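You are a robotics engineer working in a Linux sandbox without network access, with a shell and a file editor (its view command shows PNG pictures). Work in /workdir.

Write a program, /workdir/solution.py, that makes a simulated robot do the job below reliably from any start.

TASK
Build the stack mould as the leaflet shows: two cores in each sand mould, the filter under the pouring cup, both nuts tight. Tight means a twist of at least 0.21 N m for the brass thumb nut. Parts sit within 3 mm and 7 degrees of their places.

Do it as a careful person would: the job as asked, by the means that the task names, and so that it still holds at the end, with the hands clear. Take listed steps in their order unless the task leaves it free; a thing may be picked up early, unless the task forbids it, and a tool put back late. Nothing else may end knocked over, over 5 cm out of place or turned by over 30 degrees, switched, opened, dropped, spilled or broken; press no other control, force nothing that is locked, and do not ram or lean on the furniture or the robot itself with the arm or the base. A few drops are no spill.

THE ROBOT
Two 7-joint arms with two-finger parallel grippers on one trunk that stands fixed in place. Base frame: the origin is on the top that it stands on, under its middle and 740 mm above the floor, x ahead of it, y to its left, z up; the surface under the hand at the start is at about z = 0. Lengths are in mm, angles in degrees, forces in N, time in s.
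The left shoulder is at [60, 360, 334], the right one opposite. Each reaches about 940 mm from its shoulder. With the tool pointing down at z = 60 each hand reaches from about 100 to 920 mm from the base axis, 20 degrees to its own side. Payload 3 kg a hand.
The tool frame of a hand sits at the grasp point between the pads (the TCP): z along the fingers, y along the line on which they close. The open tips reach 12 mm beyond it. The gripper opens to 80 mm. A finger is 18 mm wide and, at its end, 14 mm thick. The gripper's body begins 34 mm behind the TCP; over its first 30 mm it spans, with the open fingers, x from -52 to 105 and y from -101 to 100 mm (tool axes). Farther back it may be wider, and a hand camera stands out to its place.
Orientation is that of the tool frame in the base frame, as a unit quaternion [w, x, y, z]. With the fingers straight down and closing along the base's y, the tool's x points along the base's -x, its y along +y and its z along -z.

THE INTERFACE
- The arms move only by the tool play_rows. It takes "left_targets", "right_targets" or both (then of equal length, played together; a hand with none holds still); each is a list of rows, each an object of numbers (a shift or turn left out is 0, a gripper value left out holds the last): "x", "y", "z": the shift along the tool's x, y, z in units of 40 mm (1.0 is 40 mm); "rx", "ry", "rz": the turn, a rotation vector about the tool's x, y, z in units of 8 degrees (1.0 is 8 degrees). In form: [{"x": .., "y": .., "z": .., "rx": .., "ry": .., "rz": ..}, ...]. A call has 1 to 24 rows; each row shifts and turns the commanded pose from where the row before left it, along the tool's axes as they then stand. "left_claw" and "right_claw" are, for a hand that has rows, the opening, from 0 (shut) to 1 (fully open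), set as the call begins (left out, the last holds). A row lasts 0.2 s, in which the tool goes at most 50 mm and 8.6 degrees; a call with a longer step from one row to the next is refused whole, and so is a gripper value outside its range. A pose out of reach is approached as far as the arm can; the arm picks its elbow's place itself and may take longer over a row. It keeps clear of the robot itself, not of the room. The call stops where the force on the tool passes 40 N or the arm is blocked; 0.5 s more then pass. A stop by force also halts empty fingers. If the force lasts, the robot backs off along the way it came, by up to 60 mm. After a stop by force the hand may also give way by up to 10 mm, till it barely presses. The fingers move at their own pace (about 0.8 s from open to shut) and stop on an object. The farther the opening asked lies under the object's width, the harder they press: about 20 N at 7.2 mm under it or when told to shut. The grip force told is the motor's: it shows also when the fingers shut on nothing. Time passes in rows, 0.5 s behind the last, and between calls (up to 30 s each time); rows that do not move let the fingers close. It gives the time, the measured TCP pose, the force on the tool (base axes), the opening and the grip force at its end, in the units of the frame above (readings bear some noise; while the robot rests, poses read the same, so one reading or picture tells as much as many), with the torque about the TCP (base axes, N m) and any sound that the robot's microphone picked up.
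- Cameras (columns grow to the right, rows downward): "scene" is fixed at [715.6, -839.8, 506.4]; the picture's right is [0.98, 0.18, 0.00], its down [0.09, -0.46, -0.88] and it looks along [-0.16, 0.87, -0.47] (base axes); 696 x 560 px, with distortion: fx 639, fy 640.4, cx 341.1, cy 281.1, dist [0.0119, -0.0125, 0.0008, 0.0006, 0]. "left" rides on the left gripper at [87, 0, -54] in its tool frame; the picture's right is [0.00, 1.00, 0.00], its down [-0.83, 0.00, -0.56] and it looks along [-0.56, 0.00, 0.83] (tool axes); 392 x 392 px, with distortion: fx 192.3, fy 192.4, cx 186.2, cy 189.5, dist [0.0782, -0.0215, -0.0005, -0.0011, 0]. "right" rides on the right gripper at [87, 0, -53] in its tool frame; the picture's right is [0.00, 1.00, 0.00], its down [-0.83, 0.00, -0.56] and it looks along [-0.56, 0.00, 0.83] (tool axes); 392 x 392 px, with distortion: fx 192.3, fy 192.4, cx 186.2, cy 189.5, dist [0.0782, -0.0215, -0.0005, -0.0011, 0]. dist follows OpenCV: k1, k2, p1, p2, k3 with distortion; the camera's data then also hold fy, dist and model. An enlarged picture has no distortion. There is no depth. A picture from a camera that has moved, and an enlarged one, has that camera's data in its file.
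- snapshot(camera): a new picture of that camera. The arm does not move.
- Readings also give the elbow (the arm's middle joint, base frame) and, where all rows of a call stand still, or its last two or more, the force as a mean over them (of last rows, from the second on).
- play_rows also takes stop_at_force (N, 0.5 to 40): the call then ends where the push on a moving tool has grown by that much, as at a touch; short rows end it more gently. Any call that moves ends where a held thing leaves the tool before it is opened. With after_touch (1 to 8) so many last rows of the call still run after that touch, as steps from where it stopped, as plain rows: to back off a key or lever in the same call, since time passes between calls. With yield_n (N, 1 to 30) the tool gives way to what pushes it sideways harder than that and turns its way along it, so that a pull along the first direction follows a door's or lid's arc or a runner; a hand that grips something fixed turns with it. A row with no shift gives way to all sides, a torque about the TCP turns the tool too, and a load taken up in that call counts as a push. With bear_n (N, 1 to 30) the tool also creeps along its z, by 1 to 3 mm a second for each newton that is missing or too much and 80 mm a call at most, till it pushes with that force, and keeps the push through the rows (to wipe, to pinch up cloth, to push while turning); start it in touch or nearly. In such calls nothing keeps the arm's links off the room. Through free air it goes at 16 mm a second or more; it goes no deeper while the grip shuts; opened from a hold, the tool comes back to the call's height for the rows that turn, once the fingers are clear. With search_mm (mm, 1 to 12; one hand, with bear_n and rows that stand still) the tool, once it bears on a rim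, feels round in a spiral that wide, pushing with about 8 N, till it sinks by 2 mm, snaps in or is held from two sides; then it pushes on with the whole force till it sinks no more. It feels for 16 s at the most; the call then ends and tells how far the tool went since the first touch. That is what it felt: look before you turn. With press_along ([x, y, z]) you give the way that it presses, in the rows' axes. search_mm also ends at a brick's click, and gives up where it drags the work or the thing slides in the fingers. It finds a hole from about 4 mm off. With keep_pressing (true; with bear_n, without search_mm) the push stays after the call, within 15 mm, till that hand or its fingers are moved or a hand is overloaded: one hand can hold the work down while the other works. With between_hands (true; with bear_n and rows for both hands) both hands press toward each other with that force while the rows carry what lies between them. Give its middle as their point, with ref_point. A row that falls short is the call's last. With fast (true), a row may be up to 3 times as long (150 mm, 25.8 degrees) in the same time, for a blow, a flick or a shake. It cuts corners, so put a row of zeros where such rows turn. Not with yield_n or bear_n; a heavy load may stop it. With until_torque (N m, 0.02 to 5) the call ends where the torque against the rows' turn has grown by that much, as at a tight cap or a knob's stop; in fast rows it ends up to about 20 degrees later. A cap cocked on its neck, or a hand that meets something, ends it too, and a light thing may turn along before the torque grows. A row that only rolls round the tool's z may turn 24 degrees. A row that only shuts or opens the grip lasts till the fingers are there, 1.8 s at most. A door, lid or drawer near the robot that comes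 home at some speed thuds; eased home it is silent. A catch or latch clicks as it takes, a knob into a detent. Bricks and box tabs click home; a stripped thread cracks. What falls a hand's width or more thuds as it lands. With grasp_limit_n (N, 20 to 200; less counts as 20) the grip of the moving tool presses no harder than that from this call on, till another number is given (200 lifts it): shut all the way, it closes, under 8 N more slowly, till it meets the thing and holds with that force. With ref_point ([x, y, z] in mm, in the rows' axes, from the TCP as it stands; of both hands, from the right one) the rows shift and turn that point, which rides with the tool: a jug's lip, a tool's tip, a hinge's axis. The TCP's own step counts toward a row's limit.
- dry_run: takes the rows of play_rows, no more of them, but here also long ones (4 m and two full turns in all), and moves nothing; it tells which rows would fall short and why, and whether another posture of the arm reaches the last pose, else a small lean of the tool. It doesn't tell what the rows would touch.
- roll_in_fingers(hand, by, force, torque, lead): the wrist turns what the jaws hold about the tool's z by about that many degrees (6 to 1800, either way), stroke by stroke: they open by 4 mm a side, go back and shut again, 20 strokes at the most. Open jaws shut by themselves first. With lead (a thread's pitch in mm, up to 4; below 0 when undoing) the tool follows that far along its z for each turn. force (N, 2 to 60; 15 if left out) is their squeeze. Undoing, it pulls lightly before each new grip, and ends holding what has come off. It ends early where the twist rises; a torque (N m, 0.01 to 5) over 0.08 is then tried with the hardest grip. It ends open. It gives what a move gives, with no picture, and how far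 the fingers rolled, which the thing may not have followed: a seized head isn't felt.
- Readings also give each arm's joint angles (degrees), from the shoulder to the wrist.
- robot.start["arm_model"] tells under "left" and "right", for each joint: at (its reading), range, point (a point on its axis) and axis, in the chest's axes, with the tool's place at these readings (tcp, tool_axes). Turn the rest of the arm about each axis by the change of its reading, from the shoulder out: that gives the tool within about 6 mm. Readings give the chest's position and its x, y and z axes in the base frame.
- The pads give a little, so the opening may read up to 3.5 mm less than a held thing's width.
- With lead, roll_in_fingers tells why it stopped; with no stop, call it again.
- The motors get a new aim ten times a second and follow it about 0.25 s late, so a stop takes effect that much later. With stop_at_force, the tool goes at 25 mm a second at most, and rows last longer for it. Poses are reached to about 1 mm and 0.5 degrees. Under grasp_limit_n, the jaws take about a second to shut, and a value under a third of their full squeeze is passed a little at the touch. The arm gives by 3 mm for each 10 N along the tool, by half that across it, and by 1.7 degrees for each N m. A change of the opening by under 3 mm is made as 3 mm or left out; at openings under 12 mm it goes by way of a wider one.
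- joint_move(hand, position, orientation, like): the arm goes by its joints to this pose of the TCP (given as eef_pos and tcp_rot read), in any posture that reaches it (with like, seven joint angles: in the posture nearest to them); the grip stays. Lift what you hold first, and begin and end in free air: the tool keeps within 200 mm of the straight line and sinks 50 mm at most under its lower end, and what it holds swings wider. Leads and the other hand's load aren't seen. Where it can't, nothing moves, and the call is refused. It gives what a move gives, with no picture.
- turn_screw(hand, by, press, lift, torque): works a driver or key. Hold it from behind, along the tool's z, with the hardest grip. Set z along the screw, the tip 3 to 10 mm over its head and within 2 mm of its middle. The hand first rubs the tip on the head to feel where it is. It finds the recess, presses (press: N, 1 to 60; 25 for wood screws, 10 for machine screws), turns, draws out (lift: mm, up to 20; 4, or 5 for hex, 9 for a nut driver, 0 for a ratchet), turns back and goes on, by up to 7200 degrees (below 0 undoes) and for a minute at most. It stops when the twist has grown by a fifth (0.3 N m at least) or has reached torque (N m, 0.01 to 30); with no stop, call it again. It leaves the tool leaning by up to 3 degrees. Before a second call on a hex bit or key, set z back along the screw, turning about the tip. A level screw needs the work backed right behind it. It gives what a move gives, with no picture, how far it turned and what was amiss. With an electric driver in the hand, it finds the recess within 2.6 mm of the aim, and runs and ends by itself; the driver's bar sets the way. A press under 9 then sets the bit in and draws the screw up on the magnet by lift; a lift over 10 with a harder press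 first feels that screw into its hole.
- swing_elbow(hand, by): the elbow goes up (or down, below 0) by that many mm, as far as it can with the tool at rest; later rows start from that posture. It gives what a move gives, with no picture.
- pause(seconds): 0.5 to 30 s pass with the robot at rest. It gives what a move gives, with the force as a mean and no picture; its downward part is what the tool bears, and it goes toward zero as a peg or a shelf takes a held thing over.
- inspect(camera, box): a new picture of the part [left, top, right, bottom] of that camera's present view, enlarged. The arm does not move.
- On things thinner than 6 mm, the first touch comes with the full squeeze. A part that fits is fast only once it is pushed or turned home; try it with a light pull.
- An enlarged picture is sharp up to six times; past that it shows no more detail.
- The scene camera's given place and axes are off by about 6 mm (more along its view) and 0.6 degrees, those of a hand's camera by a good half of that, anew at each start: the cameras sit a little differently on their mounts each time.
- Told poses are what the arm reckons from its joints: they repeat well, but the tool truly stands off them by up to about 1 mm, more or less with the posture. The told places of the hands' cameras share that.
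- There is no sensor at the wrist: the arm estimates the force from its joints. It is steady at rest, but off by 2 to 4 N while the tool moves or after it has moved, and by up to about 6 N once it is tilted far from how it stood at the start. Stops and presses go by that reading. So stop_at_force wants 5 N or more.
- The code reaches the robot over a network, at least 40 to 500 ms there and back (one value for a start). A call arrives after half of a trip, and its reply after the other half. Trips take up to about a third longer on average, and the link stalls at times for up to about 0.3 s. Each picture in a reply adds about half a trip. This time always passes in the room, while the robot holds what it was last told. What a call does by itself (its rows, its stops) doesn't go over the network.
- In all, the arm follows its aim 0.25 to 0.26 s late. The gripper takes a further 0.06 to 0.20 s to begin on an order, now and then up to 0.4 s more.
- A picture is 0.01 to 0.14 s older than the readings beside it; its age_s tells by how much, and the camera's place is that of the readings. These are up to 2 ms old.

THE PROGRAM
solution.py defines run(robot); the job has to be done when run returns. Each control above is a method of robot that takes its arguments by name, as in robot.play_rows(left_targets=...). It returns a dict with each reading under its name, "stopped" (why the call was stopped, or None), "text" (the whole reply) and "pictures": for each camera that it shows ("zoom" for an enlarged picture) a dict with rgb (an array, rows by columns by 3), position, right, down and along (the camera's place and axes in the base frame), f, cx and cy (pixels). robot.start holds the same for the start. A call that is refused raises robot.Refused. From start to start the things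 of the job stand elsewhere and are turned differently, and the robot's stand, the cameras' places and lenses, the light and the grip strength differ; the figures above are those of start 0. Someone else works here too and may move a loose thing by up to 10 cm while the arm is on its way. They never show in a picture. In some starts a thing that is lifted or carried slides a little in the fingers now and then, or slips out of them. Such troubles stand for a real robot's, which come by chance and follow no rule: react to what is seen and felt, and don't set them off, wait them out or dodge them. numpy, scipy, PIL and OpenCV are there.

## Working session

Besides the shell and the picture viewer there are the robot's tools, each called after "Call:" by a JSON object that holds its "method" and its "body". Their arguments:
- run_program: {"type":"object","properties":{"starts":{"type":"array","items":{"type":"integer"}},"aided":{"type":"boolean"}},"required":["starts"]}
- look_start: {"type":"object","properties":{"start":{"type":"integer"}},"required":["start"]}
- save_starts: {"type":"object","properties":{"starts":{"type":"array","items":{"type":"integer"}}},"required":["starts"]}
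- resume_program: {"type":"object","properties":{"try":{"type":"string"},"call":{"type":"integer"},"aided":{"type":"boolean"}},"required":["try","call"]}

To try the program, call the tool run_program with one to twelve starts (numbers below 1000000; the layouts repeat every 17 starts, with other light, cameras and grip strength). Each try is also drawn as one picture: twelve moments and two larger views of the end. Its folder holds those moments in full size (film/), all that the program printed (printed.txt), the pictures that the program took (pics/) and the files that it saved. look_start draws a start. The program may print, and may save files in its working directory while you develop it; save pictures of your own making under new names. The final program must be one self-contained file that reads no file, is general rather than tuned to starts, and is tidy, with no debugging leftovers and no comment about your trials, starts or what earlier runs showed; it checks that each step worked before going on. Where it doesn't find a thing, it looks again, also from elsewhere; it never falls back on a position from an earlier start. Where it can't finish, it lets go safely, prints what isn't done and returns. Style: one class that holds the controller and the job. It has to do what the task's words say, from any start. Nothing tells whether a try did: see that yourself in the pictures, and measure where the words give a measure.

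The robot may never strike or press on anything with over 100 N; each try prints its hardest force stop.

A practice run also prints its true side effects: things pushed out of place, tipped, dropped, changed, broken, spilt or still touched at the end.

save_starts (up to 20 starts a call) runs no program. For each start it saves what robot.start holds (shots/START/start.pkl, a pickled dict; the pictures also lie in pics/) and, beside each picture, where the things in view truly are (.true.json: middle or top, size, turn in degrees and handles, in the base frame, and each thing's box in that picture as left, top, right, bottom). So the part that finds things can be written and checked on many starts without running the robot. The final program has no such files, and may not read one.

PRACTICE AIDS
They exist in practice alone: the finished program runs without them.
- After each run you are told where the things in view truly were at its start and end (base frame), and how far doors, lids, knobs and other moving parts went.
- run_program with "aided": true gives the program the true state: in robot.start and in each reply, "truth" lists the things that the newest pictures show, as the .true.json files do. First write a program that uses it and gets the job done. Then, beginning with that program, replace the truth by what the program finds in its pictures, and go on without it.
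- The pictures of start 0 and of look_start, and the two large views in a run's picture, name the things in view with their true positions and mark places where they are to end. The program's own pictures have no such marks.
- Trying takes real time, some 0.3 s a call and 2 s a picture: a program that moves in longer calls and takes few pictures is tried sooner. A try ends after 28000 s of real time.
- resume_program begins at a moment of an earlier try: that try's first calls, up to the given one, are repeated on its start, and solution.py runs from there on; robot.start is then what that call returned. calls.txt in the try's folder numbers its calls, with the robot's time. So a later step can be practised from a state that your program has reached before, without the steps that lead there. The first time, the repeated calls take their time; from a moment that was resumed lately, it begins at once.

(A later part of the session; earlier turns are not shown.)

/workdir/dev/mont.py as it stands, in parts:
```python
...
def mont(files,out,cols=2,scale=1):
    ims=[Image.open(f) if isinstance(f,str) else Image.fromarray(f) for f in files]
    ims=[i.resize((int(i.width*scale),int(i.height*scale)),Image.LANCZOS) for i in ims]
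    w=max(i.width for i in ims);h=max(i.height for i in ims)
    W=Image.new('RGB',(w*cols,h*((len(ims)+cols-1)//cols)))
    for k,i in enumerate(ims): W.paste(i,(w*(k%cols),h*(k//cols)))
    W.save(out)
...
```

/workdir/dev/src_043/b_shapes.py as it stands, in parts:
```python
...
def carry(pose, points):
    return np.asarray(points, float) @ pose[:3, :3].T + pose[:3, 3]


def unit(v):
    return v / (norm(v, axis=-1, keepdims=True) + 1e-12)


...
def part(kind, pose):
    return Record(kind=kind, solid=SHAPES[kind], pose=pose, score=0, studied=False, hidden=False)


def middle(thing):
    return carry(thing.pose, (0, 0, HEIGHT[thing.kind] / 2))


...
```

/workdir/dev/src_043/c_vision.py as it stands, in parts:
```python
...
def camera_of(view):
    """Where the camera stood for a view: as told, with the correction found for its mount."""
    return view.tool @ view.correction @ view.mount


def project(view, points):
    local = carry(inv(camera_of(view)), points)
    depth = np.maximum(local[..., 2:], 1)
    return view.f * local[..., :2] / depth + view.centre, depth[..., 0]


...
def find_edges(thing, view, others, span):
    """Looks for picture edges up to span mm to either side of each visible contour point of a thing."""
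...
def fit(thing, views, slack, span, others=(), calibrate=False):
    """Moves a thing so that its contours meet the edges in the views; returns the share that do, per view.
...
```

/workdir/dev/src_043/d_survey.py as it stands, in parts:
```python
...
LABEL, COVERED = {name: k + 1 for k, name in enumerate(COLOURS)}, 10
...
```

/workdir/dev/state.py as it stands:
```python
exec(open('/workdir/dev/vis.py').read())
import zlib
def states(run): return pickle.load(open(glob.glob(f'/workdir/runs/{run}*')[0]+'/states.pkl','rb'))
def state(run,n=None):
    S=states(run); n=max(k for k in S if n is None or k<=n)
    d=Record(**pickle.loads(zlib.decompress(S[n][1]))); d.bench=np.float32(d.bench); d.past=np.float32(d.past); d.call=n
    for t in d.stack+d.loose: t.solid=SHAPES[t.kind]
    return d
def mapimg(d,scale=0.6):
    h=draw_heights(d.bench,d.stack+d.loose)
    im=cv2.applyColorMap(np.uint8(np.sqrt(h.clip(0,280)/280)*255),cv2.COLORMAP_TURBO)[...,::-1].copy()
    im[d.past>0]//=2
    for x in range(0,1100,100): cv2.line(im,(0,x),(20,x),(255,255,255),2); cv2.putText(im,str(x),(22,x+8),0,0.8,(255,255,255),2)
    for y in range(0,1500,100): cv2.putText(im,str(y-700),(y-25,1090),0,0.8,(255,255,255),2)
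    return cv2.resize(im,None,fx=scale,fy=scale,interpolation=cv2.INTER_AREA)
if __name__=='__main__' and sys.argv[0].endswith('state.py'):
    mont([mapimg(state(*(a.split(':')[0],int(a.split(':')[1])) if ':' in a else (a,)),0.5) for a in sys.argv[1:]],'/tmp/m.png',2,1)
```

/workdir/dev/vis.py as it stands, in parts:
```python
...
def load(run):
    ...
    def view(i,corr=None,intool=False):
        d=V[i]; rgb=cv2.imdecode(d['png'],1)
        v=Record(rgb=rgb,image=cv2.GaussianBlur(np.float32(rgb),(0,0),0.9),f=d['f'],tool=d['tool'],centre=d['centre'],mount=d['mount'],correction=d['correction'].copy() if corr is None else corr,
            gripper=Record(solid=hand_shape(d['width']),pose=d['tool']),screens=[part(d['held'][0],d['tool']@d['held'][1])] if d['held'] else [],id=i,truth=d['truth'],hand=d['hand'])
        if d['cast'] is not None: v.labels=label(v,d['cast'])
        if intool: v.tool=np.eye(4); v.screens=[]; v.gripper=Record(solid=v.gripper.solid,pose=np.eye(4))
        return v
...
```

```bash
cd /workdir && grep -n "SCREW" -B14 -A8 runs/043_start149/printed.txt | sed -n '24,48p' | cut -c1-250; grep -n "filter" runs/043_start141/printed.txt | tail -8 | cut -c1-200; python - <<'EOF'
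import pickle,glob
s=pickle.load(open(sorted(glob.glob('/workdir/shots/*/start.pkl'))[0],'rb'))
print([(j['at'],j['range']) for j in s['arm_model']['left']['joints']] if 'joints' in s['arm_model']['left'] else s['arm_model']['left'].keys())
EOF
```

```text
--
652-      #614 t1127 l n2 [600.6 419.6  27.2] e[0.4 0.6 0.3] r0.2 F[-1.  1. -0.] M[-0.24 -0.14  0.17] w42.4 g0.0 q[ 14  34 -18 126  24  24 -83] sag6  
653-      #615 t1128 l n5 [600.3 419.2  15.7] e[0.1 0.2 0.6] r0.2 F[ 0.  0. -2.] M[ 0.09 -0.22 -0.01] w42.4 g0.2 q[ 14  35 -17 125  26  23 -84] sag7  
654-      #616 t1130 l n1 [600.4 419.   15.6] e[ 0.1 -0.2 -0.1] r0.1 F[ 0.  0. -2.] M[ 0.11 -0.21 -0.01] w29.0 g18.5 q[ 14  35 -17 125  26  23 -84] sag7  
655-      #617 t1131 l n3 [600.9 419.   31.1] e[ 0.5  0.  -0.5] r0.0 F[-1.  2. -3.] M[-0.12 -0.24  0.1 ] w28.9 g18.3 q[ 15  33 -19 126  25  25 -83] sag6  
656-      #618 t1135 l n14 [462.  164.9 231.4] e[-1.6 -0.2 -1. ] r0.1 F[-2.  1. -3.] M[-0.02 -0.33  0.26] w28.9 g18.6 q[ 44  -9 -18 145  -4  44 -32] sag0  
657-   held v173 turn 0.3 shift [-0.24  0.08 -0.53] sup [0.84] nut [462.2 164.8 223.7] yaw -1.0 lean 0.3 s0.00 
658-   holder v173 base [528.3 126.2  97.2] yaw 149.1 lean 0.0 s0.47 moved [ 0.4  -0.43 -0.69] sup [0.81 0.82] | true [528.0, 126.0, 97.0] -31.0 0
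659-      #620 t1137 l n4 [462.7 164.2 217.3] e[-1.2 -0.6  0.2] r0.2 F[-2. -0. -1.] M[ 0.13 -0.17  0.34] w28.9 g18.2 q[ 44  -7 -18 146  -4  41 -33] sag1  
660-      #621 t1138 l n1 [463.6 165.4 212.4] e[-0.3  0.6 -0.2] r0.2 F[-3.  1. -1.] M[ 0.01 -0.32  0.22] w28.9 g18.0 q[ 44  -7 -18 146  -3  41 -33] sag0  
661-      #622 t1139 l n6 [463.9 165.5 209. ] e[0.  0.7 6.9] r0.2 F[-2.  0. -0.] M[-0.01 -0.13  0.26] w28.9 g18.3 q[ 44  -6 -18 146  -3  40 -33] sag0 stopped in row 4 (left hand): TOUCH 
662-   search h20.9->15.4 : it sank and bears again, or is held from
663-   ledge 21 r0 True h15.4
664-      #624 t1144 l n11 [463.9 163.8 203.5] e[-0.   0.  15.4] r0.2 F[-2.  1.  0.] M[-0.06 -0.09  0.34] w27.5 g18.6 q[ 43  -5 -18 146  -3  39 -33] sag0 stopped in row 3 (left hand): TOUCH 
665-   insert True
666:SCREW call 625
667-    roll_in_fingers 1800 t 1207.6 [463.4, 164.9, 194.5] elbow [116.1, 334.0, 655.1] q [  28   -4   -2  146    0   38 -189] 990.0 7 None 
668-    roll_in_fingers 1800 t 1269.1 [464.0, 164.4, 191.3] elbow [116.0, 331.0, 654.1] q [  22   -3    4  146   -1   37 -188] 900.0 6 None 
669-    roll_in_fingers 1352 t 1306.3 [464.3, 164.9, 190.1] elbow [117.1, 330.1, 654.1] q [  20   -3    6  146    0   37 -148] 332.0 4 the twist at the wrist rose to the torque asked for 
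670-      #629 t1307 l n1 [464.2 164.9 190.1] e[-0.1  0.   0. ] r0.0 F[-2.  1. -1.] M[-0.08 -0.26  0.22] w42.4 g0.2 q[  20   -3    6  146    0   37 -148] sag1  
671-      #630 t1309 l n4 [464.1 165.2 225.8] e[-0.1  0.3  0.7] r0.0 F[-1.  0. -3.] M[-0.12  0.09  0.14] w42.4 g0.0 q[  20   -8    6  145    0   43 -149] sag1  
672-   seated v174 True nut [463.1 164.7 181. ] yaw 149.1 lean 0.0 s0.00 off [-0.9 -0.1  0.5] sup [0.76] 
673-STEP 20 nut -75 call 631 t 1309 real 3089
674-      #632 t1313 l n15 [592.4  88.4 252.1] e[ 0.4  0.3 -1.1] r0.2 F[-4.  1. -2.] M[-0.01 -0.54  0.25] w42.4 g0.0 q[ 22  13   6 113  -2  54 -45] sag-0  
675-   confirm v175 True nut [592.1  88.2 180.9] yaw 149.1 lean 0.0 s0.00 moved [ 0.1  0.1 -0. ] sup [0.68] 
491:  PLAN 0.9s filter [597.4 126.7   9.3] yaw 0.0 lean 0.0 s0.69 left final True w30 c3.3 [598.4 127.6  22.3] tw -70 tilt -16 roll -0 -> [486.   47.9 169.2] tw 8 tilt -16 roll 0
494:   confirm v143 True filter [597.5 126.2   9.3] yaw 0.0 lean 0.0 s0.69 moved [ 0.1 -0.5  0. ] sup [0.72] | true [597.0, 127.0, 9.0] -172.0 0
496:   confirm v144 True filter [597.4 126.2   9.3] yaw 0.0 lean 0.0 s0.69 moved [-0.1 -0.1  0. ] sup [0.71 0.57] | true [597.0, 127.0, 9.0] -172.0 0
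505:   held v146 turn 2.1 shift [ 0.11  0.14 -0.02] sup [0.47] filter [486.3  46.9 178.5] yaw 64.5 lean 2.1 s0.00 | true [486.0, 47.0, 178.0] -108.0 0
514:   seated v147 True filter [487.1  46.2 156.6] yaw 142.4 lean 0.0 s0.00 off [ 0.7 -0.4  0.3] sup [0.8] | true [487.0, 46.0, 156.0] -108.0 0
552:     filter [485.4  45.6 156.5] yaw 142.1 lean 0.0 s0.00
704:     filter [486.4  48.5 157.4] yaw 142.3 lean 0.0 s0.00
838:     filter [489.4  40.4 157.3] yaw 142.2 lean 0.0 s0.00
dict_keys(['at', 'range', 'point', 'axis', 'slides', 'tcp', 'tool_axes'])
```

```bash
cd /workdir && cat src/c_vision.py && sed -n 110,203p src/b_shapes.py
```

```text
# ---------------------------------------------------------------------------------------------- vision

def told_camera(picture):
    axes = Rotation.from_matrix(np.c_[picture['right'], picture['down'], picture['along']])
    return frame(picture['position'], axes.as_matrix())


def camera_of(view):
    """Where the camera stood for a view: as told, with the correction found for its mount."""
    return view.tool @ view.correction @ view.mount


def project(view, points):
    local = carry(inv(camera_of(view)), points)
    depth = np.maximum(local[..., 2:], 1)
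    return view.f * local[..., :2] / depth + view.centre, depth[..., 0]


def sample(image, pixels):
    return cv2.remap(image, np.float32(pixels), None, cv2.INTER_LINEAR, borderMode=cv2.BORDER_REPLICATE)


def find_edges(thing, view, others, span):
    """Looks for picture edges up to span mm to either side of each visible contour point of a thing."""
    eye = camera_of(view)[:3, 3]
    local, ways = contours(thing.solid, carry(inv(thing.pose), eye))
    points = carry(thing.pose, local)
    pixels, depth = project(view, points)
    along = project(view, points + 0.5 * ways @ thing.pose[:3, :3].T)[0] - pixels
    keep = np.flatnonzero((np.abs(pixels - view.image.shape[0] / 2) < view.image.shape[0] / 2 - 4).all(axis=1)
                          & (depth > 30) & (norm(along, axis=1) > 0.12 * view.f / depth))
    keep = keep[unobstructed(points[keep], eye, [thing, view.gripper, *view.screens, *others])]
    if len(keep) < 4:
        return None
    pixels, along, scale = pixels[keep], unit(along[keep]), view.f / depth[keep]
    across = along @ [[0, 1], [-1, 0]]
    half = int(np.clip(span * np.median(scale), 3, 45)) + 2
    offsets = np.arange(-half, half + 1)
    line = pixels[:, None] + offsets[:, None] * across[:, None]
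    profile = sum(sample(view.image, line + s * along[:, None]) for s in (-1.5, 0, 1.5)) / 3
    slope = norm(profile[:, 2:] - profile[:, :-2], axis=2)
    before, peak, after = slope[:, :-2], slope[:, 1:-1], slope[:, 2:]
    strength = (peak > before) * (peak >= after) * peak ** 3 / (peak ** 3 + EDGE_CONTRAST ** 3)
    where = offsets[2:-2] + 0.5 * (after - before) / np.maximum(2 * peak - before - after, 1e-3).clip(min=np.abs(after - before))
    return Record(view=view, local=local[keep], pixels=pixels, across=across, scale=scale, where=where, strength=strength)


def in_sight(thing, view, others):
    """Whether the others leave at least half of a thing's contours to be seen."""
    alone, among = [find_edges(thing, view, screens, 1) for screens in ([], others)]
    return among is not None and 2 * len(among.local) >= len(alone.local)


def fit(thing, views, slack, span, others=(), calibrate=False):
    """Moves a thing so that its contours meet the edges in the views; returns the share that do, per view.

    slack tells how far it may turn (degrees) and shift (mm) about and along the base's axes. With calibrate,
    the correction of the views' camera mount is found along with it.
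    """
    slack = np.r_[np.radians(slack[:3]), slack[3:], np.array([0.01] * 3 + [5] * 3) * calibrate] + 1e-6
    moved, support = np.zeros(12), np.zeros(len(views))
    for width in [span / 3 ** k for k in range(3) if span / 3 ** k > 1.5] + [1.3]:
        edges = [find_edges(thing, view, others, 1.5 * width) for view in views]
        for blur in np.geomspace(0.7 * width, 0.2 * width, 5):
            pivot = middle(thing)
            matrix, vector = np.diag(slack ** -2), -moved / slack ** 2
            for k, e in enumerate(edges):
                if e is None:
                    continue
                points, camera = carry(thing.pose, e.local), camera_of(e.view)
                pixels, depth = project(e.view, points)
                gaps = e.where - ((pixels - e.pixels) * e.across).sum(axis=1, keepdims=True)
                sigma = np.maximum(blur * e.scale, 0.7)
                pull = e.strength * np.exp(-0.5 * (gaps / sigma[:, None]) ** 2)
                total = pull.sum(axis=1)
                support[k] = np.mean(np.minimum(total, 1))
                inward = -((pixels - e.view.centre) * e.across).sum(axis=1)
                push = np.c_[e.view.f * e.across, inward] @ camera[:3, :3].T / depth[:, None]
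                tool = e.view.tool
                jacobian = np.c_[np.cross(points - pivot, push), push,
                                 -np.cross(points - tool[:3, 3], push) @ tool[:3, :3], -push @ tool[:3, :3]]
                weight = 0.1 / (sigma ** 2 * (total + 0.15))
                matrix += (jacobian.T * (weight * total)) @ jacobian
                vector += jacobian.T @ (weight * (pull * gaps).sum(axis=1))
            step = np.linalg.solve(matrix, vector)
            moved += step
            thing.pose = frame(pivot + step[3:6], turn(step[:3])) @ frame(-pivot) @ thing.pose
            if calibrate:
                views[0].correction[:] = frame(step[9:], turn(step[6:9])) @ views[0].correction
    return support




def distance(solid, points):
    """Signed distance of points, given in a solid's own frame, from its surface."""
    def nearest(gaps):
        outside = np.sqrt(sum(np.maximum(g, 0) ** 2 for g in gaps))
        return (outside + np.minimum(np.maximum.reduce(gaps), 0)).min(axis=1, initial=1e6)

    def cones(c):
        radius = c[:, 3] + (c[:, 4] - c[:, 3]) * np.clip((z - c[:, 1]) / (c[:, 2] - c[:, 1]), 0, 1)
        return nearest([np.hypot(x - c[:, 0], y) - radius, np.maximum(c[:, 1] - z, z - c[:, 2])]) if len(c) else 1e6

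    x, y, z = points.T[:, :, None]
    b = solid.boxes
    boxes = nearest([np.maximum(b[:, 2 * k] - v, v - b[:, 2 * k + 1]) for k, v in enumerate((x, y, z))]) if len(b) else 1e6
    return np.maximum(np.minimum(boxes, cones(solid.cones)), -cones(solid.bores))


def contours(solid, eye):
    """Points and directions along a solid's edges and along its outline as seen from eye, in its own frame."""
    points, ways = [], []

    def line(a, b):
        a, b = np.array(a, float), np.array(b, float)
        count = int(np.clip(norm(b - a) / 1.5, 1, 30))
        points.append(a + (b - a) * (np.arange(count)[:, None] + 0.5) / count)
        ways.append(np.tile(unit(b - a), (count, 1)))

    for box in solid.boxes:
        for k, corner in product(range(3), product((0, 1), repeat=3)):
            if not corner[k]:
                line(*[[box[2 * i] if not (corner[i] or (i == k and end)) else box[2 * i + 1] for i in range(3)]
                       for end in (0, 1)])
    for x, z0, z1, r0, r1 in solid.cones:
        reach = np.hypot(eye[0] - x, eye[1]) + 1e-9
        cosine = (r0 + (r1 - r0) * (eye[2] - z0) / (z1 - z0)) / reach
        if abs(cosine) < 1:
            for a in np.arctan2(eye[1], eye[0] - x) + np.arccos(cosine) * np.array([-1, 1]):
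                line((x + r0 * np.cos(a), r0 * np.sin(a), z0), (x + r1 * np.cos(a), r1 * np.sin(a), z1))
    top = max([*solid.boxes[:, 5], *solid.cones[:, 2]])
    rings = {(x, z, np.interp(z, (z0, z1), (r0, r1)))
             for x, z0, z1, r0, r1 in [*solid.cones, *solid.bores] for z in (max(z0, 0), min(z1, top))}
    for x, z, r in sorted(rings):
        a = np.linspace(0, 2 * np.pi, int(np.clip(4 * r, 16, 40)), endpoint=False)
        points.append(np.c_[x + r * np.cos(a), r * np.sin(a), np.full_like(a, z)])
        ways.append(np.c_[-np.sin(a), np.cos(a), 0 * a])
    points, ways = np.vstack(points), np.vstack(ways)
    real = np.abs(distance(solid, points)) < 0.3
    return points[real], ways[real]


def unobstructed(points, eye, things):
    """Which points can be seen from eye past the things, found by stepping along each line of sight."""
    ways, far = unit(eye - points), norm(eye - points, axis=1)
    seen = np.ones(len(points), bool)
    for thing in things:
        inward = inv(thing.pose)
        starts, steps = carry(inward, points), ways @ inward[:3, :3].T
        gone, live = np.full(len(points), 0.8), np.flatnonzero(seen)
        for k in range(24):
            gap = distance(thing.solid, starts[live] + gone[live, None] * steps[live])
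            seen[live[gap < -0.12]] = False
            gone[live] += np.maximum(gap, 0.6 + 0.25 * k)
            live = live[(gap >= -0.12) & (gone[live] < far[live] - 30)]
            if not len(live):
                break
    return seen


HEIGHT = {kind: max([*s.boxes[:, 5], *s.cones[:, 2]]) for kind, s in SHAPES.items()}
EDGE_CONTRAST = 6
LONG, SYMMETRIC = ('base', 'mould', 'cover', 'plate'), ('core', 'collar', 'filter')


def part(kind, pose):
    return Record(kind=kind, solid=SHAPES[kind], pose=pose, score=0, studied=False, hidden=False)


def middle(thing):
    return carry(thing.pose, (0, 0, HEIGHT[thing.kind] / 2))


def corners(thing):
    return carry(thing.pose, np.vstack(thing.solid.hulls))


def underside(thing):
    return corners(thing)[:, 2].min()


def alike(kind):
    """The kinds that look like this one from afar."""
    return SYMMETRIC if kind in SYMMETRIC else (kind,)
```

```bash
cd /workdir && sed -n 1,329p src/d_survey.py | grep -n "def " ; sed -n '/^def draw_heights/,/^def /p;/^def vacant/,/^def /p;/^def recognise/,/^def find_round/p' src/d_survey.py; cat dev/vis.py | head -50
```

```text
12:def tint(image):
18:def colour_cast(views):
24:def label(view, cast):
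36:def silhouette(thing, view):
46:def cut_out(view, thing, size=80):
57:def likeness(thing, cut, play=0):
66:def showing(thing, views):
68:    def share(view):
75:def axis_turns():
81:def recognise(kind, place, views, level, others):
86:    def centred(axes):
89:    def matched(axes):
110:def from_above(views, z, known=()):
123:def disc(radius):
127:def opened(mask, radius):
131:def rectangles(mask, length, width):
145:def spots(mask, ground, smallest, largest):
156:def past_table(stations):
167:def draw_heights(heights, things):
177:def height_at(heights, points):
182:def footprint(things):
186:def bounding_box(mask):
192:def bench_heights(stations, past, long_parts):
218:def along_sight(views, place, level, z):
224:def long_sightings(kinds, views, zone, known):
233:def round_sightings(views, zone, known, floor):
245:def vacant(thing, others):
252:def sure(thing):
259:def find_long_parts(stations, zone, known):
274:def locate(thing, views, others):
286:def fit_camera(slab, views, others):
298:def identify(kinds, place, views, ground, others=(), enough=0.62):
316:def find_round_parts(stations, zone, floor, ground, known):
def recognise(kind, place, views, level, others):
    """The best pose for a round part near a place, as a thing with its score: first by colour, then by edges.

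    It is taken to stand on the level, on either end; without one, it is tried at all angles and at any height.
    """
    def centred(axes):
        return part(kind, frame(place, axes) @ frame((0, 0, -HEIGHT[kind] / 2)))

    def matched(axes):
        guess, weights = centred(axes), np.array([1e-4, 1e-4, 0.01 if loose else 100])
        matrix, vector = np.diag(weights), weights * (place + [0, 0, 0 if loose else level - underside(guess)])
        for cut in cuts:
            score, shift = likeness(guess, cut, 12)
            camera = camera_of(cut)
            ray = unit(camera[:3, :3] @ [*(project(cut, place)[0] + shift - cut.centre), cut.f])
            across = max(score, 0) ** 2 * (np.eye(3) - np.outer(ray, ray))
            matrix, vector, guess.score = matrix + across, vector + across @ camera[:3, 3], guess.score + score
        guess.pose[:3, 3] += np.linalg.solve(matrix, vector) - place
        return guess

    loose, cuts = level is None, [cut_out(view, centred(np.eye(3))) for view in views]
    turns = [axes for axes in axis_turns() if (kind not in SYMMETRIC or axes[2, 2] > -0.01) and (loose or abs(axes[2, 2]) > 0.99)]
    guesses = sorted(map(matched, turns), key=lambda g: -g.score)[:5]
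    for guess in guesses:
        support = fit(guess, views, (12, 12, 12, 3, 3, 3) if loose else (0, 0, 0, 3, 3, 0.2), 2.5, others)
        guess.score = (np.mean(support) + np.mean([likeness(guess, cut)[0] for cut in cuts])) / 2 - 0.05 * loose
    return max(guesses, key=lambda g: g.score)


def from_above(views, z, known=()):
    """Lays the views' labels on the level z, as a map of 1 mm cells; where a known thing shows, it is COVERED."""
    out = np.zeros(MAP_SIZE, np.uint8)
    for view in views:
        labels = view.labels.copy()
        labels[cv2.dilate(sum((silhouette(thing, view) for thing in known), 0 * labels), disc(2)) > 0] = COVERED
        cells = np.array([[0, 1, MAP_CORNER[0]], [1, 0, MAP_CORNER[1]], [0, 0, z], [0, 0, 1]])
        lens = np.array([[view.f, 0, view.centre[0]], [0, view.f, view.centre[1]], [0, 0, 1]])
        cv2.warpPerspective(labels, lens @ inv(camera_of(view))[:3] @ cells, MAP_SIZE[::-1], out,
                            cv2.INTER_NEAREST | cv2.WARP_INVERSE_MAP, cv2.BORDER_TRANSPARENT)
    return out


def disc(radius):
    return cv2.getStructuringElement(cv2.MORPH_ELLIPSE, (2 * radius + 1,) * 2)


def opened(mask, radius):
    return cv2.morphologyEx(np.uint8(mask), cv2.MORPH_OPEN, disc(radius)) > 0


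def rectangles(mask, length, width):
    """Poses on the level 0 at which a rectangle of this size fills a map's mask and little lies round it."""
    coarse = cv2.resize(np.float32(mask), None, fx=0.2, fy=0.2, interpolation=cv2.INTER_AREA)
    x, y = 5 * np.mgrid[-29:30, -29:30]
    yaws, scores = np.arange(0, 180, 5), []
    for a in np.radians(yaws):
        beyond = np.maximum(np.abs(x * np.cos(a) + y * np.sin(a)) - length / 2, np.abs(y * np.cos(a) - x * np.sin(a)) - width / 2)
        inside, round_it = beyond < -1, (beyond > 3) & (beyond < 18)
        scores.append(cv2.filter2D(coarse, -1, np.float32(inside / inside.sum() - round_it / round_it.sum())))
    best = np.max(scores, axis=0)
    peaks = np.argwhere((best == ndimage.maximum_filter(best, 9)) & (best > 0.4))
    return [frame((*(MAP_CORNER + 5 * p + 2), 0)) @ spin(yaws[np.argmax([s[tuple(p)] for s in scores])]) for p in peaks]


def spots(mask, ground, smallest, largest):
    """Middles of the patches of a map's mask that have about the right area and lie on the ground."""
    count, patches, stats, middles = cv2.connectedComponentsWithStats(np.uint8(mask))
    for k in range(1, count):
        left, top, w, h, area = stats[k]
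        if smallest < area < largest and max(w, h) < 2.2 * np.sqrt(largest):
            window = np.s_[max(top - 12, 0):top + h + 12, max(left - 12, 0):left + w + 12]
            if ground[window][patches[window] != k].mean() > 0.35:
                yield MAP_CORNER + middles[k][::-1]


def past_table(stations):
    """Map of how far each cell lies past the table's far edge, which is the longest edge of all that is green."""
    green = opened(np.any([from_above(views, 0) == LABEL['table'] for views in stations], axis=0), 5)
    patches = ndimage.label(cv2.dilate(np.uint8(green), np.ones((61, 61))))[0]
    green &= patches == np.bincount(patches[green]).argmax()
    outline = cv2.approxPolyDP(cv2.convexHull(np.int32(np.argwhere(green))), 4, True)[:, 0]
    outward = (np.roll(outline, -1, axis=0) - outline) @ [[0, -1], [1, 0]]
    edge = np.argmax(norm(outward, axis=1) * (unit(outward)[:, 0] > 0.3))
    return (np.moveaxis(np.indices(MAP_SIZE), 0, 2) - outline[edge]) @ unit(outward[edge])


def draw_heights(heights, things):
def draw_heights(heights, things):
    """Raises a map of heights to the tops of things."""
    """Raises a map of heights to the tops of things."""
    hulls = [carry(thing.pose, hull) for thing in things for hull in thing.solid.hulls]
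    hulls = [carry(thing.pose, hull) for thing in things for hull in thing.solid.hulls]
    tops = np.zeros_like(heights)
    tops = np.zeros_like(heights)
    for hull in sorted(hulls, key=lambda h: h[:, 2].max()):
    for hull in sorted(hulls, key=lambda h: h[:, 2].max()):
        outline = cv2.convexHull(np.float32(hull[:, :2] - MAP_CORNER))[:, 0, ::-1]
        outline = cv2.convexHull(np.float32(hull[:, :2] - MAP_CORNER))[:, 0, ::-1]
        cv2.fillConvexPoly(tops, np.int32(16 * outline), hull[:, 2].max(), shift=4)
        cv2.fillConvexPoly(tops, np.int32(16 * outline), hull[:, 2].max(), shift=4)
    return np.maximum(heights, tops)
    return np.maximum(heights, tops)




def height_at(heights, points):
def height_at(heights, points):
    cells = np.clip(np.int32(np.asarray(points)[..., :2] - MAP_CORNER + 0.5), 0, np.array(MAP_SIZE) - 1)
    return heights[cells[..., 0], cells[..., 1]]


def footprint(things):
    return draw_heights(np.zeros(MAP_SIZE, np.float32), things) > 0


def bounding_box(mask):
    """The smallest rectangle round a map's mask, as a mask."""
    outline = cv2.boxPoints(cv2.minAreaRect(cv2.findNonZero(np.uint8(mask))))
    return cv2.fillConvexPoly(np.zeros(MAP_SIZE, np.uint8), np.int32(16 * outline), 1, shift=4) > 0


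def bench_heights(stations, past, long_parts):
    """Map of the height of all that is no part: the boards under the long parts, the bin, the shirts and the leaflet."""
    maps = [from_above(views, 0, long_parts) for views in stations]
    has = {name: np.any([m == k for m in maps], axis=0) for name, k in LABEL.items()}
    heights = np.zeros(MAP_SIZE, np.float32)
    brown = opened(np.any([from_above(views, BOARD_TOP) == LABEL['board'] for views in stations], axis=0) & (past < 0), 4)
    under = footprint([t for t in long_parts if t.kind != 'base'])
    patches = ndimage.label(cv2.dilate(np.uint8(brown | under), disc(3)))[0]
    for k in np.unique(patches[under]):
        board = brown & (patches == k)
        if board.sum() > 10000 and max(cv2.minAreaRect(cv2.findNonZero(np.uint8(board)))[1]) < BOARD_LENGTH:
            heights[bounding_box(board)] = BOARD_TOP
    other = np.any([(m > 0) & (m != COVERED) for m in maps], axis=0) & ~opened(has['table'], 2) & (heights == 0) & ~under & (past < 0)
    patches, count = ndimage.label(opened(other, 32))
    for patch in (patches == k + 1 for k in range(count)):
        patch |= (cv2.dilate(np.uint8(patch), disc(14)) > 0) & bounding_box(patch) & other
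        if (has['nut'] | has['cup'])[patch].mean() < 0.1:
            behind_foot = np.cumsum(patch[::-1], axis=0)[::-1][patch]
            heights[patch] = np.minimum(60 + 2.1 * behind_foot, LEAFLET_TOP)
        else:
            whole = cv2.fillConvexPoly(np.uint8(patch), cv2.convexHull(cv2.findNonZero(np.uint8(patch))), 1)
            top = PILE_TOP if has['nut'][patch].mean() > 0.75 else BIN_TOP
            heights = np.maximum(heights, whole * np.minimum(BIN_RIM + 0.6 * cv2.distanceTransform(whole, cv2.DIST_L2, 3), top))
    return draw_heights(heights, [part('stands', t.pose) for t in long_parts if t.kind == 'plate' and t.pose[2, 3] > BOARD_TOP + 5])


def along_sight(views, place, level, z):
    """The point at height z that the views from one station show where a place on a level would be."""
    eye = camera_of(views[0])[:3, 3]
    return eye + (np.r_[place[:2], level] - eye) * (eye[2] - z) / (eye[2] - level)


def long_sightings(kinds, views, zone, known):
    """What looks like a long part of these kinds in the views from one station, as things with rough poses."""
    seen = from_above(views, 20, known)
    for kind in kinds:
        foot, top = {'base': (0, 15), 'mould': (10, 30), 'cover': (10, 28), 'plate': (20, 26)}[kind]
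        for pose in rectangles((seen == LABEL[LOOKS[kind][0]]) & zone, *2 * SHAPES[kind].boxes[0, [1, 3]]):
            yield part(kind, frame((*along_sight(views, pose[:, 3], 20, top)[:2], foot), pose[:3, :3]))


def round_sightings(views, zone, known, floor):
    """What looks like a round part on a floor in the views from one station, as (the kinds it may be, its middle)."""
    seen = from_above(views, floor + 10, [t for t in known if floor == BOARD_TOP or t.kind not in LONG])
    has = {name: (seen == k) & zone for name, k in LABEL.items()}
    ground, neutral = has['table'] | has['board'] | (seen == COVERED) | (floor > BOARD_TOP), has['grey'] | has['white']
    white = cv2.morphologyEx(np.uint8(has['white']), cv2.MORPH_CLOSE, disc(4))
    for kinds, mask, smallest, largest in ((('cup',), opened(has['cup'], 1), 700, 5000), (('nut',), opened(has['nut'], 2), 200, 1200),
                                           (SYMMETRIC, opened(white, 4), 90, 1200), (SYMMETRIC, opened(neutral, 5), 150, 1400)):
        for place in spots(mask, ground, smallest, largest):
            yield kinds, along_sight(views, place, floor + 10, floor - 3 + 0.55 * HEIGHT[kinds[0]])


def vacant(thing, others):
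def vacant(thing, others):
    """Whether a thing does not stand in the place of one of the others."""
    """Whether a thing does not stand in the place of one of the others."""
    points = carry(thing.pose, [(x, 0, HEIGHT[thing.kind] / 2) for x in ((-60, 0, 60) if thing.kind in LONG else (0,))])
    points = carry(thing.pose, [(x, 0, HEIGHT[thing.kind] / 2) for x in ((-60, 0, 60) if thing.kind in LONG else (0,))])
    return all(distance(t.solid, carry(inv(t.pose), points)).min() > 4
    return all(distance(t.solid, carry(inv(t.pose), points)).min() > 4
               and (t.kind in LONG or norm(middle(thing) - middle(t)) > 0.6 * t.solid.extent) for t in others)
               and (t.kind in LONG or norm(middle(thing) - middle(t)) > 0.6 * t.solid.extent) for t in others)




def sure(thing):
def sure(thing):
    """Whether a far view is enough to go by for a thing."""
    if thing.kind in LONG:
        return thing.score > 0.55
    return lean(thing.pose) < 0.1 and thing.score > (0.56 if thing.kind in SYMMETRIC else 0.45)


def find_long_parts(stations, zone, known):
    """The loose long parts, besides the known things, that the views from several stations bear out."""
    screens = [t for t in known if t.kind != 'base']
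    guesses = [thing for views in stations for thing in long_sightings(LONG[1:], views, zone, screens)]
    for thing in guesses:
        seen = showing(thing, sum(stations, []))
        fit(thing, seen, (0, 0, 5, 8, 8, 0), 9)
        thing.score = np.mean(sorted(fit(thing, seen, (6, 6, 3, 4, 4, 4.2), 4))[-2:] or 0)
    found = []
    for thing in sorted(guesses, key=lambda t: -t.score):
        if thing.score > 0.2 and vacant(thing, known + found):
            found.append(thing)
    return found


def locate(thing, views, others):
    """The best pose for a long part near its rough one; unless that fits well, it is tried propped up on something."""
    tries = []
    for rise, tip, roll in ((0, 0, 0), (10, 0, 0), (-10, 0, 0), (24, 0, 0), (12, 9, 0), (12, -9, 0), (10, 0, 25), (10, 0, -25)):
        tries.append(part(thing.kind, raised(thing.pose, rise) @ pitch(tip) @ rolled(roll)))
        fit(tries[-1], views, (4, 3, 10, 10, 10, 4), 13, others)
        tries[-1].score = np.mean(fit(tries[-1], views, (5, 5, 3, 3, 3, 3), 4, others))
        if tries[-1].score > 0.62:
            break
    return max(tries, key=lambda t: t.score)


def fit_camera(slab, views, others):
    """Fits a long part along with the correction of the views' camera mount, from several first guesses at both."""
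    tries = []
    for x, y in product((0, -7, 7), repeat=2):
        found = part(slab.kind, frame((x, y, 0)) @ slab.pose)
        views[0].correction[:] = frame(carry(DOWN, (x, y, 0)))
        for span in (13, 7):
            found.score = fit(found, views, (3, 3, 5, 5, 5, 5), span, others, calibrate=True).mean()
        tries.append((found.score, found.pose, views[0].correction.copy()))
    _, slab.pose, views[0].correction[:] = max(tries, key=lambda t: t[0])


def identify(kinds, place, views, ground, others=(), enough=0.62):
    """The likeliest round part of these kinds near a place; tipped poses are tried unless a standing one scores enough."""
    levels = {0, BOARD_TOP} if place[2] < 60 else set()
    if height_at(ground, place) > BOARD_TOP or not levels:
        levels.add(height_at(ground, place))
    standing = [recognise(kind, place, views, level, others) for kind in kinds for level in levels]
    for thing in standing:
        ring = middle(thing) + [(5, 0, 0), (-5, 0, 0), (0, 5, 0), (0, -5, 0)]
        thing.score -= min(abs(height_at(ground, ring) - underside(thing)).min(), 10) / 40
    best = max(standing, key=lambda t: t.score)
    if best.score > enough:
        return best
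    tipped = [recognise(kind, place, views, None, others) for kind in kinds]
    for thing in tipped:
        thing.score -= np.clip(height_at(ground, corners(thing)).min(initial=BOARD_TOP) - underside(thing) - 2, 0, 5) / 20
    return max([best] + tipped, key=lambda t: t.score)


def find_round_parts(stations, zone, floor, ground, known):
import sys,glob,pickle,json,time
sys.path.insert(0,'/workdir/dev')
from mont import mont
for f in sorted(glob.glob('/workdir/src/[a-z]_*.py')): exec(compile(open(f).read(),f,'exec'))
def q2R(q): return Rotation.from_quat([q[1],q[2],q[3],q[0]]).as_matrix()
def mkview(e,h=None,corr=None):
    p=e['pic'];l=e['last']
    if h is None: h=min(('left','right'),key=lambda h:np.linalg.norm(np.array(l[h+'_eef_pos'])-p['position']))
    tool=frame(l[h+'_eef_pos'],q2R(l[h+'_tcp_rot']))
    told=frame(p['position'],np.c_[p['right'],p['down'],p['along']])
    return Record(hand=h,rgb=p['rgb'],image=cv2.GaussianBlur(np.float32(p['rgb']),(0,0),0.9),tool=tool,mount=np.linalg.inv(tool)@told,correction=np.eye(4) if corr is None else corr[h],f=p['f'],centre=np.array([p['cx'],p['cy']]),
        gripper=Record(solid=hand_shape(l[h+'_grip_width']),pose=tool),screens=[],tag=e['tag'])
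def thing(kind,pose): return part(kind,pose)
def draw(view,things,scale=2,others=()):
    im=cv2.resize(view.rgb,None,fx=scale,fy=scale,interpolation=cv2.INTER_CUBIC)
    for t in things:
        e=find_edges(t,view,others,1.)
        if e is None: continue
        s=(e.strength*np.exp(-0.5*(e.where/np.maximum(0.2*e.scale,0.7)[:,None])**2)).sum(1)
        for u,k in zip(e.pixels,s): cv2.circle(im,tuple(np.int32(((u+0.5)*scale-0.5)*16)),16,(0,255,0) if k>0.4 else (255,0,0),-1,cv2.LINE_AA,4)
    return im
def desc(t):
    return f"{t.kind} {middle(t).round(2)} yaw {heading(t.pose[:3,0]):.2f} lean {lean(t.pose):.2f}"
def survey(s): return pickle.load(open(glob.glob(f'/workdir/runs/01[23]_start{s}')[0]+'/log.pkl','rb'))
KIND={'mould stack base':'base','sand mould':'mould','white core':'core','brown cover mould':'cover','foam filter':'filter','blue clamp plate':'plate','spacer collar':'collar'}
def truth(s):
    T={}
    for c in ['scene','left','right']:
        for t in json.load(open(f'/workdir/shots/{s%17}/pics/000_{c}.true.json'))['things']: T[tuple(t['centre'])]=t
    return list(T.values())
PAL=np.array([(0,0,0),(40,130,100),(120,85,60),(110,110,130),(255,255,255),(230,210,120),(150,40,50),(60,90,230),(200,160,0),(255,100,0),(0,0,90)],np.uint8)
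def stations(s):
    L=survey(s)
    S=[[mkview(e,st[:-1]) for e in L if e['tag'].startswith(st+'_')] for st in ('right0','right1','left0','left1')]
    T=[t for t in truth(s) if KIND.get(t['name']) in ('mould','cover','plate') and t['tilt']==0]
    for A in (S[:2],S[2:]):
        c=colour_cast(A[0]+A[1]); corr=np.eye(4)
        for v in A[0]+A[1]: v.labels=label(v,c); v.labels*=1-silhouette(v.gripper,v); v.correction=corr
        for t in sorted(T,key=lambda t:np.linalg.norm(camera_of(A[0][0])[:2,3]+[100,0]-t['centre'][:2]))[:1]:
            m=part(KIND[t['name']],frame(np.array(t['centre'])-[0,0,t['size'][2]/2])@spin(t['yaw']))
            fit(m,showing(m,A[0]+A[1]),(0,0,0.3,0.3,0.3,0),9,calibrate=True)
    return S
def load(run):
    V,L=pickle.load(open(glob.glob(f'/workdir/runs/{run}*')[0]+'/views.pkl','rb'))
    def view(i,corr=None,intool=False):
        d=V[i]; rgb=cv2.imdecode(d['png'],1)
        v=Record(rgb=rgb,image=cv2.GaussianBlur(np.float32(rgb),(0,0),0.9),f=d['f'],tool=d['tool'],centre=d['centre'],mount=d['mount'],correction=d['correction'].copy() if corr is None else corr,
            gripper=Record(solid=hand_shape(d['width']),pose=d['tool']),screens=[part(d['held'][0],d['tool']@d['held'][1])] if d['held'] else [],id=i,truth=d['truth'],hand=d['hand'])
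        if d['cast'] is not None: v.labels=label(v,d['cast'])
        if intool: v.tool=np.eye(4); v.screens=[]; v.gripper=Record(solid=v.gripper.solid,pose=np.eye(4))
```

```bash
cd /workdir && cat > dev/t_filt.py <<'EOF'
exec(open('/workdir/dev/state.py').read().split("if __name__")[0])
np.set_printoptions(suppress=True,precision=1,linewidth=200)
for r in sorted(glob.glob('/workdir/runs/043*')):
    run=r.split('/')[-1]; S=states(run); view,L,V=load(run)
    cup=[k for k in S if S[k][0]=='cup']
    if not cup: continue
    d=state(run,cup[-1]); f=[t for t in d.stack if t.kind=='filter'][0]; o=[t for t in d.stack if t is not f]
    first=[k for k in S if S[k][0]=='collar'][0]; out=[]
    for i,v in enumerate(V):
        if v['n']<first: continue
        v=view(i); t=part('filter',f.pose); e=find_edges(t,v,o,1)
        if e is None or len(e.local)<35: continue
        ray=unit(camera_of(v)[:3,3]-middle(t))
        out.append(f"v{i}:{len(e.local)}/{np.degrees(np.arccos(ray[2])):.0f}deg/{norm(camera_of(v)[:3,3]-middle(t)):.0f}={fit(t,[v],(1,1,1,1,1,1),2.5,o)[0]:.2f}")
    print(run,' '.join(out[-14:]))
EOF
python dev/t_filt.py
```

```text
043_start136 v185:90/56deg/185=0.64 v199:53/50deg/208=0.70 v211:44/49deg/205=0.76 v214:80/55deg/195=0.44 v218:92/29deg/191=0.51 v219:40/34deg/162=0.57 v220:105/33deg/169=0.21
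043_start137 v186:90/55deg/183=0.65 v197:35/48deg/201=0.60 v215:39/49deg/206=0.47 v216:47/52deg/205=0.80 v222:81/28deg/188=0.51 v224:103/31deg/167=0.22
043_start138 v192:91/58deg/181=0.53 v203:57/38deg/207=0.62 v222:91/30deg/183=0.51 v224:104/34deg/160=0.15
043_start140 v187:91/57deg/179=0.66 v204:69/51deg/199=0.61 v220:94/29deg/180=0.54 v221:41/36deg/152=0.43 v222:105/34deg/158=0.17
043_start141 v184:107/44deg/140=0.28 v202:105/34deg/438=0.36 v207:101/33deg/435=0.40 v223:101/37deg/457=0.31 v244:46/50deg/204=0.38 v248:73/50deg/247=0.20 v252:81/57deg/197=0.14 v254:51/44deg/505=0.27 v275:101/25deg/402=0.32 v283:55/47deg/237=0.23 v289:89/29deg/186=0.37 v290:43/35deg/156=0.30 v291:104/32deg/165=0.10
043_start143 v183:89/58deg/175=0.63 v207:104/30deg/416=0.56 v212:78/34deg/432=0.52 v223:100/49deg/556=0.66 v228:103/40deg/478=0.65 v244:50/49deg/190=0.59 v245:36/53deg/191=0.78 v251:91/28deg/177=0.49 v253:105/33deg/156=0.15
043_start144 v218:104/42deg/135=0.59 v257:38/53deg/202=0.50 v265:40/48deg/194=0.67 v269:49/53deg/204=0.50 v272:95/29deg/184=0.51 v273:44/35deg/156=0.44 v274:104/33deg/164=0.15
043_start145 v158:89/55deg/185=0.49 v176:35/51deg/204=0.57 v184:57/49deg/207=0.40 v191:88/28deg/190=0.51 v193:105/32deg/169=0.16
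043_start146 v185:94/50deg/183=0.50 v196:50/40deg/209=0.47 v211:40/50deg/205=0.61 v218:89/29deg/186=0.50 v220:104/34deg/163=0.11
043_start149 v147:74/64deg/183=0.68 v154:54/53deg/227=0.69 v155:64/65deg/201=0.76 v158:84/62deg/205=0.69 v173:49/49deg/208=0.50 v177:35/52deg/207=0.76 v179:103/38deg/470=0.64 v184:101/30deg/427=0.57 v201:100/35deg/440=0.66 v204:105/36deg/178=0.63 v205:62/44deg/149=0.43 v206:106/41deg/156=0.06
043_start151 v257:91/56deg/180=0.63 v290:89/28deg/182=0.54 v291:48/34deg/152=0.55 v292:106/31deg/160=0.15
```

```bash
cd /workdir && sed -n 1,65p src/d_survey.py; cat > dev/t_filt2.py <<'EOF'
exec(open('/workdir/dev/state.py').read().split("if __name__")[0])
np.set_printoptions(suppress=True,precision=2,linewidth=200)
ims=[]
for r in sorted(glob.glob('/workdir/runs/043*')+glob.glob('/workdir/runs/039*')):
    run=r.split('/')[-1]; S=states(run); view,L,V=load(run)
    cup=[k for k in S if S[k][0]=='cup']
    if not cup: continue
    d=state(run,cup[-1]); f=[t for t in d.stack if t.kind=='filter'][0]; o=[t for t in d.stack if t is not f]
    first=[k for k in S if S[k][0]=='nut'][0]; out=[]
    for i,v in enumerate(V[:-2]):
        if v['n']<first: continue
        v=view(i); t=part('filter',f.pose); e=find_edges(t,v,o,1)
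        if e is None or len(e.local)<75: continue
        pts=carry(t.pose,[(x,y,18) for x,y in product(range(-8,9,2),repeat=2)]); px=np.int32(project(v,pts)[0]).clip(0,len(v.labels)-1)
        lab=np.bincount(v.labels[px[:,1],px[:,0]],minlength=11)/len(pts)
        out.append(f"v{i}:"+'+'.join(f"{n}{lab[k]:.2f}" for n,k in LABEL.items() if lab[k]>0.1))
        last=i
    print(run,' '.join(out[-5:]))
    if run[-3:] in ('136','141','145','149'): ims.append(view(last).rgb)
mont(ims,'/tmp/m.png',4,0.8)
EOF
python dev/t_filt2.py
```

```text
# Colours as (log red/green, log blue/green), once the table has been brought to its own entry.
COLOURS = {'table': (-0.22, -0.03), 'board': (0.08, -0.07), 'grey': (-0.02, 0.03), 'white': (9, 9),
           'mould': (0.08, -0.31), 'cover': (0.35, -0.15), 'plate': (-0.17, 0.3), 'nut': (0.23, -0.78), 'cup': (0.6, -0.58)}
LABEL, COVERED = {name: k + 1 for k, name in enumerate(COLOURS)}, 10
LOOKS = {'base': ('grey',), 'mould': ('mould',), 'cover': ('cover',), 'plate': ('plate',), 'core': ('white', 'grey'),
         'filter': ('white', 'grey'), 'collar': ('white', 'grey'), 'nut': ('nut', 'mould'), 'cup': ('cup', 'cover', 'nut', 'mould')}
MAP_CORNER, MAP_SIZE = np.array([0, -700]), (1100, 1500)
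LEAFLET_TOP, BIN_RIM, BIN_TOP, PILE_TOP, BOARD_LENGTH = 280, 77, 105, 40, 440


def tint(image):
    """Two colour ratios and the brightness of each pixel, as logarithms."""
    r, g, b = cv2.split(np.log(cv2.GaussianBlur(image, (0, 0), 1) + 8))
    return np.dstack([r - g, b - g, g])


def colour_cast(views):
    """How far a camera's colours are off, judged by the green table."""
    pixels = np.vstack([tint(v.image)[::4, ::4, :2].reshape(-1, 2) for v in views])
    return np.median(pixels[(pixels[:, 0] < -0.13) & (pixels[:, 0] + pixels[:, 1] < -0.14)], axis=0) - COLOURS['table']


def label(view, cast):
    """The nearest of COLOURS for each pixel, or 0 on the gripper; greys that outshine the ground count as white."""
    t = tint(view.image)
    labels = 1 + np.argmin([(t[..., 0] - cast[0] - a) ** 2 + (t[..., 1] - cast[1] - b) ** 2 for a, b in COLOURS.values()], axis=0)
    board, grey = labels == LABEL['board'], labels == LABEL['grey']
    if board.any():
        labels[board & (t[..., 0] < np.median(t[board, 0]) - 0.04)] = LABEL['grey']
    ground = np.r_[t[labels == LABEL['table'], 2], t[board, 2] + 0.45, np.median(t[..., 2])]
    labels[(grey | board) & (t[..., 2] > np.median(ground) + 0.15)] = LABEL['white']
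    return np.uint8(labels) * (1 - silhouette(view.gripper, view))


def silhouette(thing, view):
    """The pixels that a thing covers in a view."""
    mask = np.zeros(view.image.shape[:2], np.uint8)
    for hull in thing.solid.hulls:
        pixels, depth = project(view, carry(thing.pose, hull))
        if (depth > 5).sum() > 2:
            cv2.fillConvexPoly(mask, np.int32(16 * cv2.convexHull(np.float32(pixels[depth > 5]))), 1, shift=4)
    return mask


def cut_out(view, thing, size=80):
    """A small square view round a thing, whose image tells which pixels have that thing's colours."""
    pixel, depth = project(view, middle(thing))
    scale = size * depth / view.f / (2.6 * thing.solid.extent + 20)
    warp = np.c_[scale * np.eye(2), size / 2 - scale * pixel]
    labels = cv2.warpAffine(view.labels, warp, (size, size), flags=cv2.INTER_NEAREST)
    mask = ndimage.binary_fill_holes(np.isin(labels, [LABEL[name] for name in LOOKS[thing.kind]]))
    return Record(**{**vars(view), 'f': view.f * scale, 'centre': (view.centre - pixel) * scale + size / 2,
                     'image': np.float32(np.where(labels > 0, mask, 0.5))})


def likeness(thing, cut, play=0):
    """How well a thing's colours fill its silhouette and end there, and the best shift of up to play pixels."""
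    inside = silhouette(thing, cut)
    round_it = cv2.dilate(inside, disc(3)) - inside
    template = np.float32(inside / max(inside.sum(), 1) - round_it / max(round_it.sum(), 1))
    _, score, _, where = cv2.minMaxLoc(cv2.matchTemplate(np.pad(cut.image, play), template, cv2.TM_CCORR))
    return score, np.array(where) - play


039_start119 v240:grey0.19+white0.81 v244:white0.91
039_start120 v217:grey0.25+white0.63
039_start121 v225:white1.00
039_start122 v176:grey0.12+white0.81
039_start124 v191:grey0.46+white0.52
039_start127 v176:white0.96
039_start130 v187:white0.85
039_start131 v226:white0.98
039_start132 v191:white0.90 v196:grey0.86+white0.14 v213:grey0.91 v216:grey0.15+white0.85
043_start136 v214:grey0.22+white0.78 v218:white0.89
043_start137 v222:grey0.30+white0.60
043_start138 v222:white1.00
043_start140 v220:white0.95
043_start141 v207:grey0.23+white0.74 v223:grey0.42+white0.58 v252:board0.27+cover0.26+plate0.38 v275:board0.40+cover0.53 v289:board0.16+cover0.79
043_start143 v207:grey0.94 v212:grey0.64+white0.36 v223:white1.00 v228:white1.00 v251:white0.99
043_start144 v272:white0.99
043_start145 v191:grey0.15+white0.79
043_start146 v218:white1.00
043_start149 v179:white0.91 v184:grey0.73+white0.27 v201:grey0.65+white0.35 v204:grey0.11+white0.89
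043_start151 v290:white0.95
```

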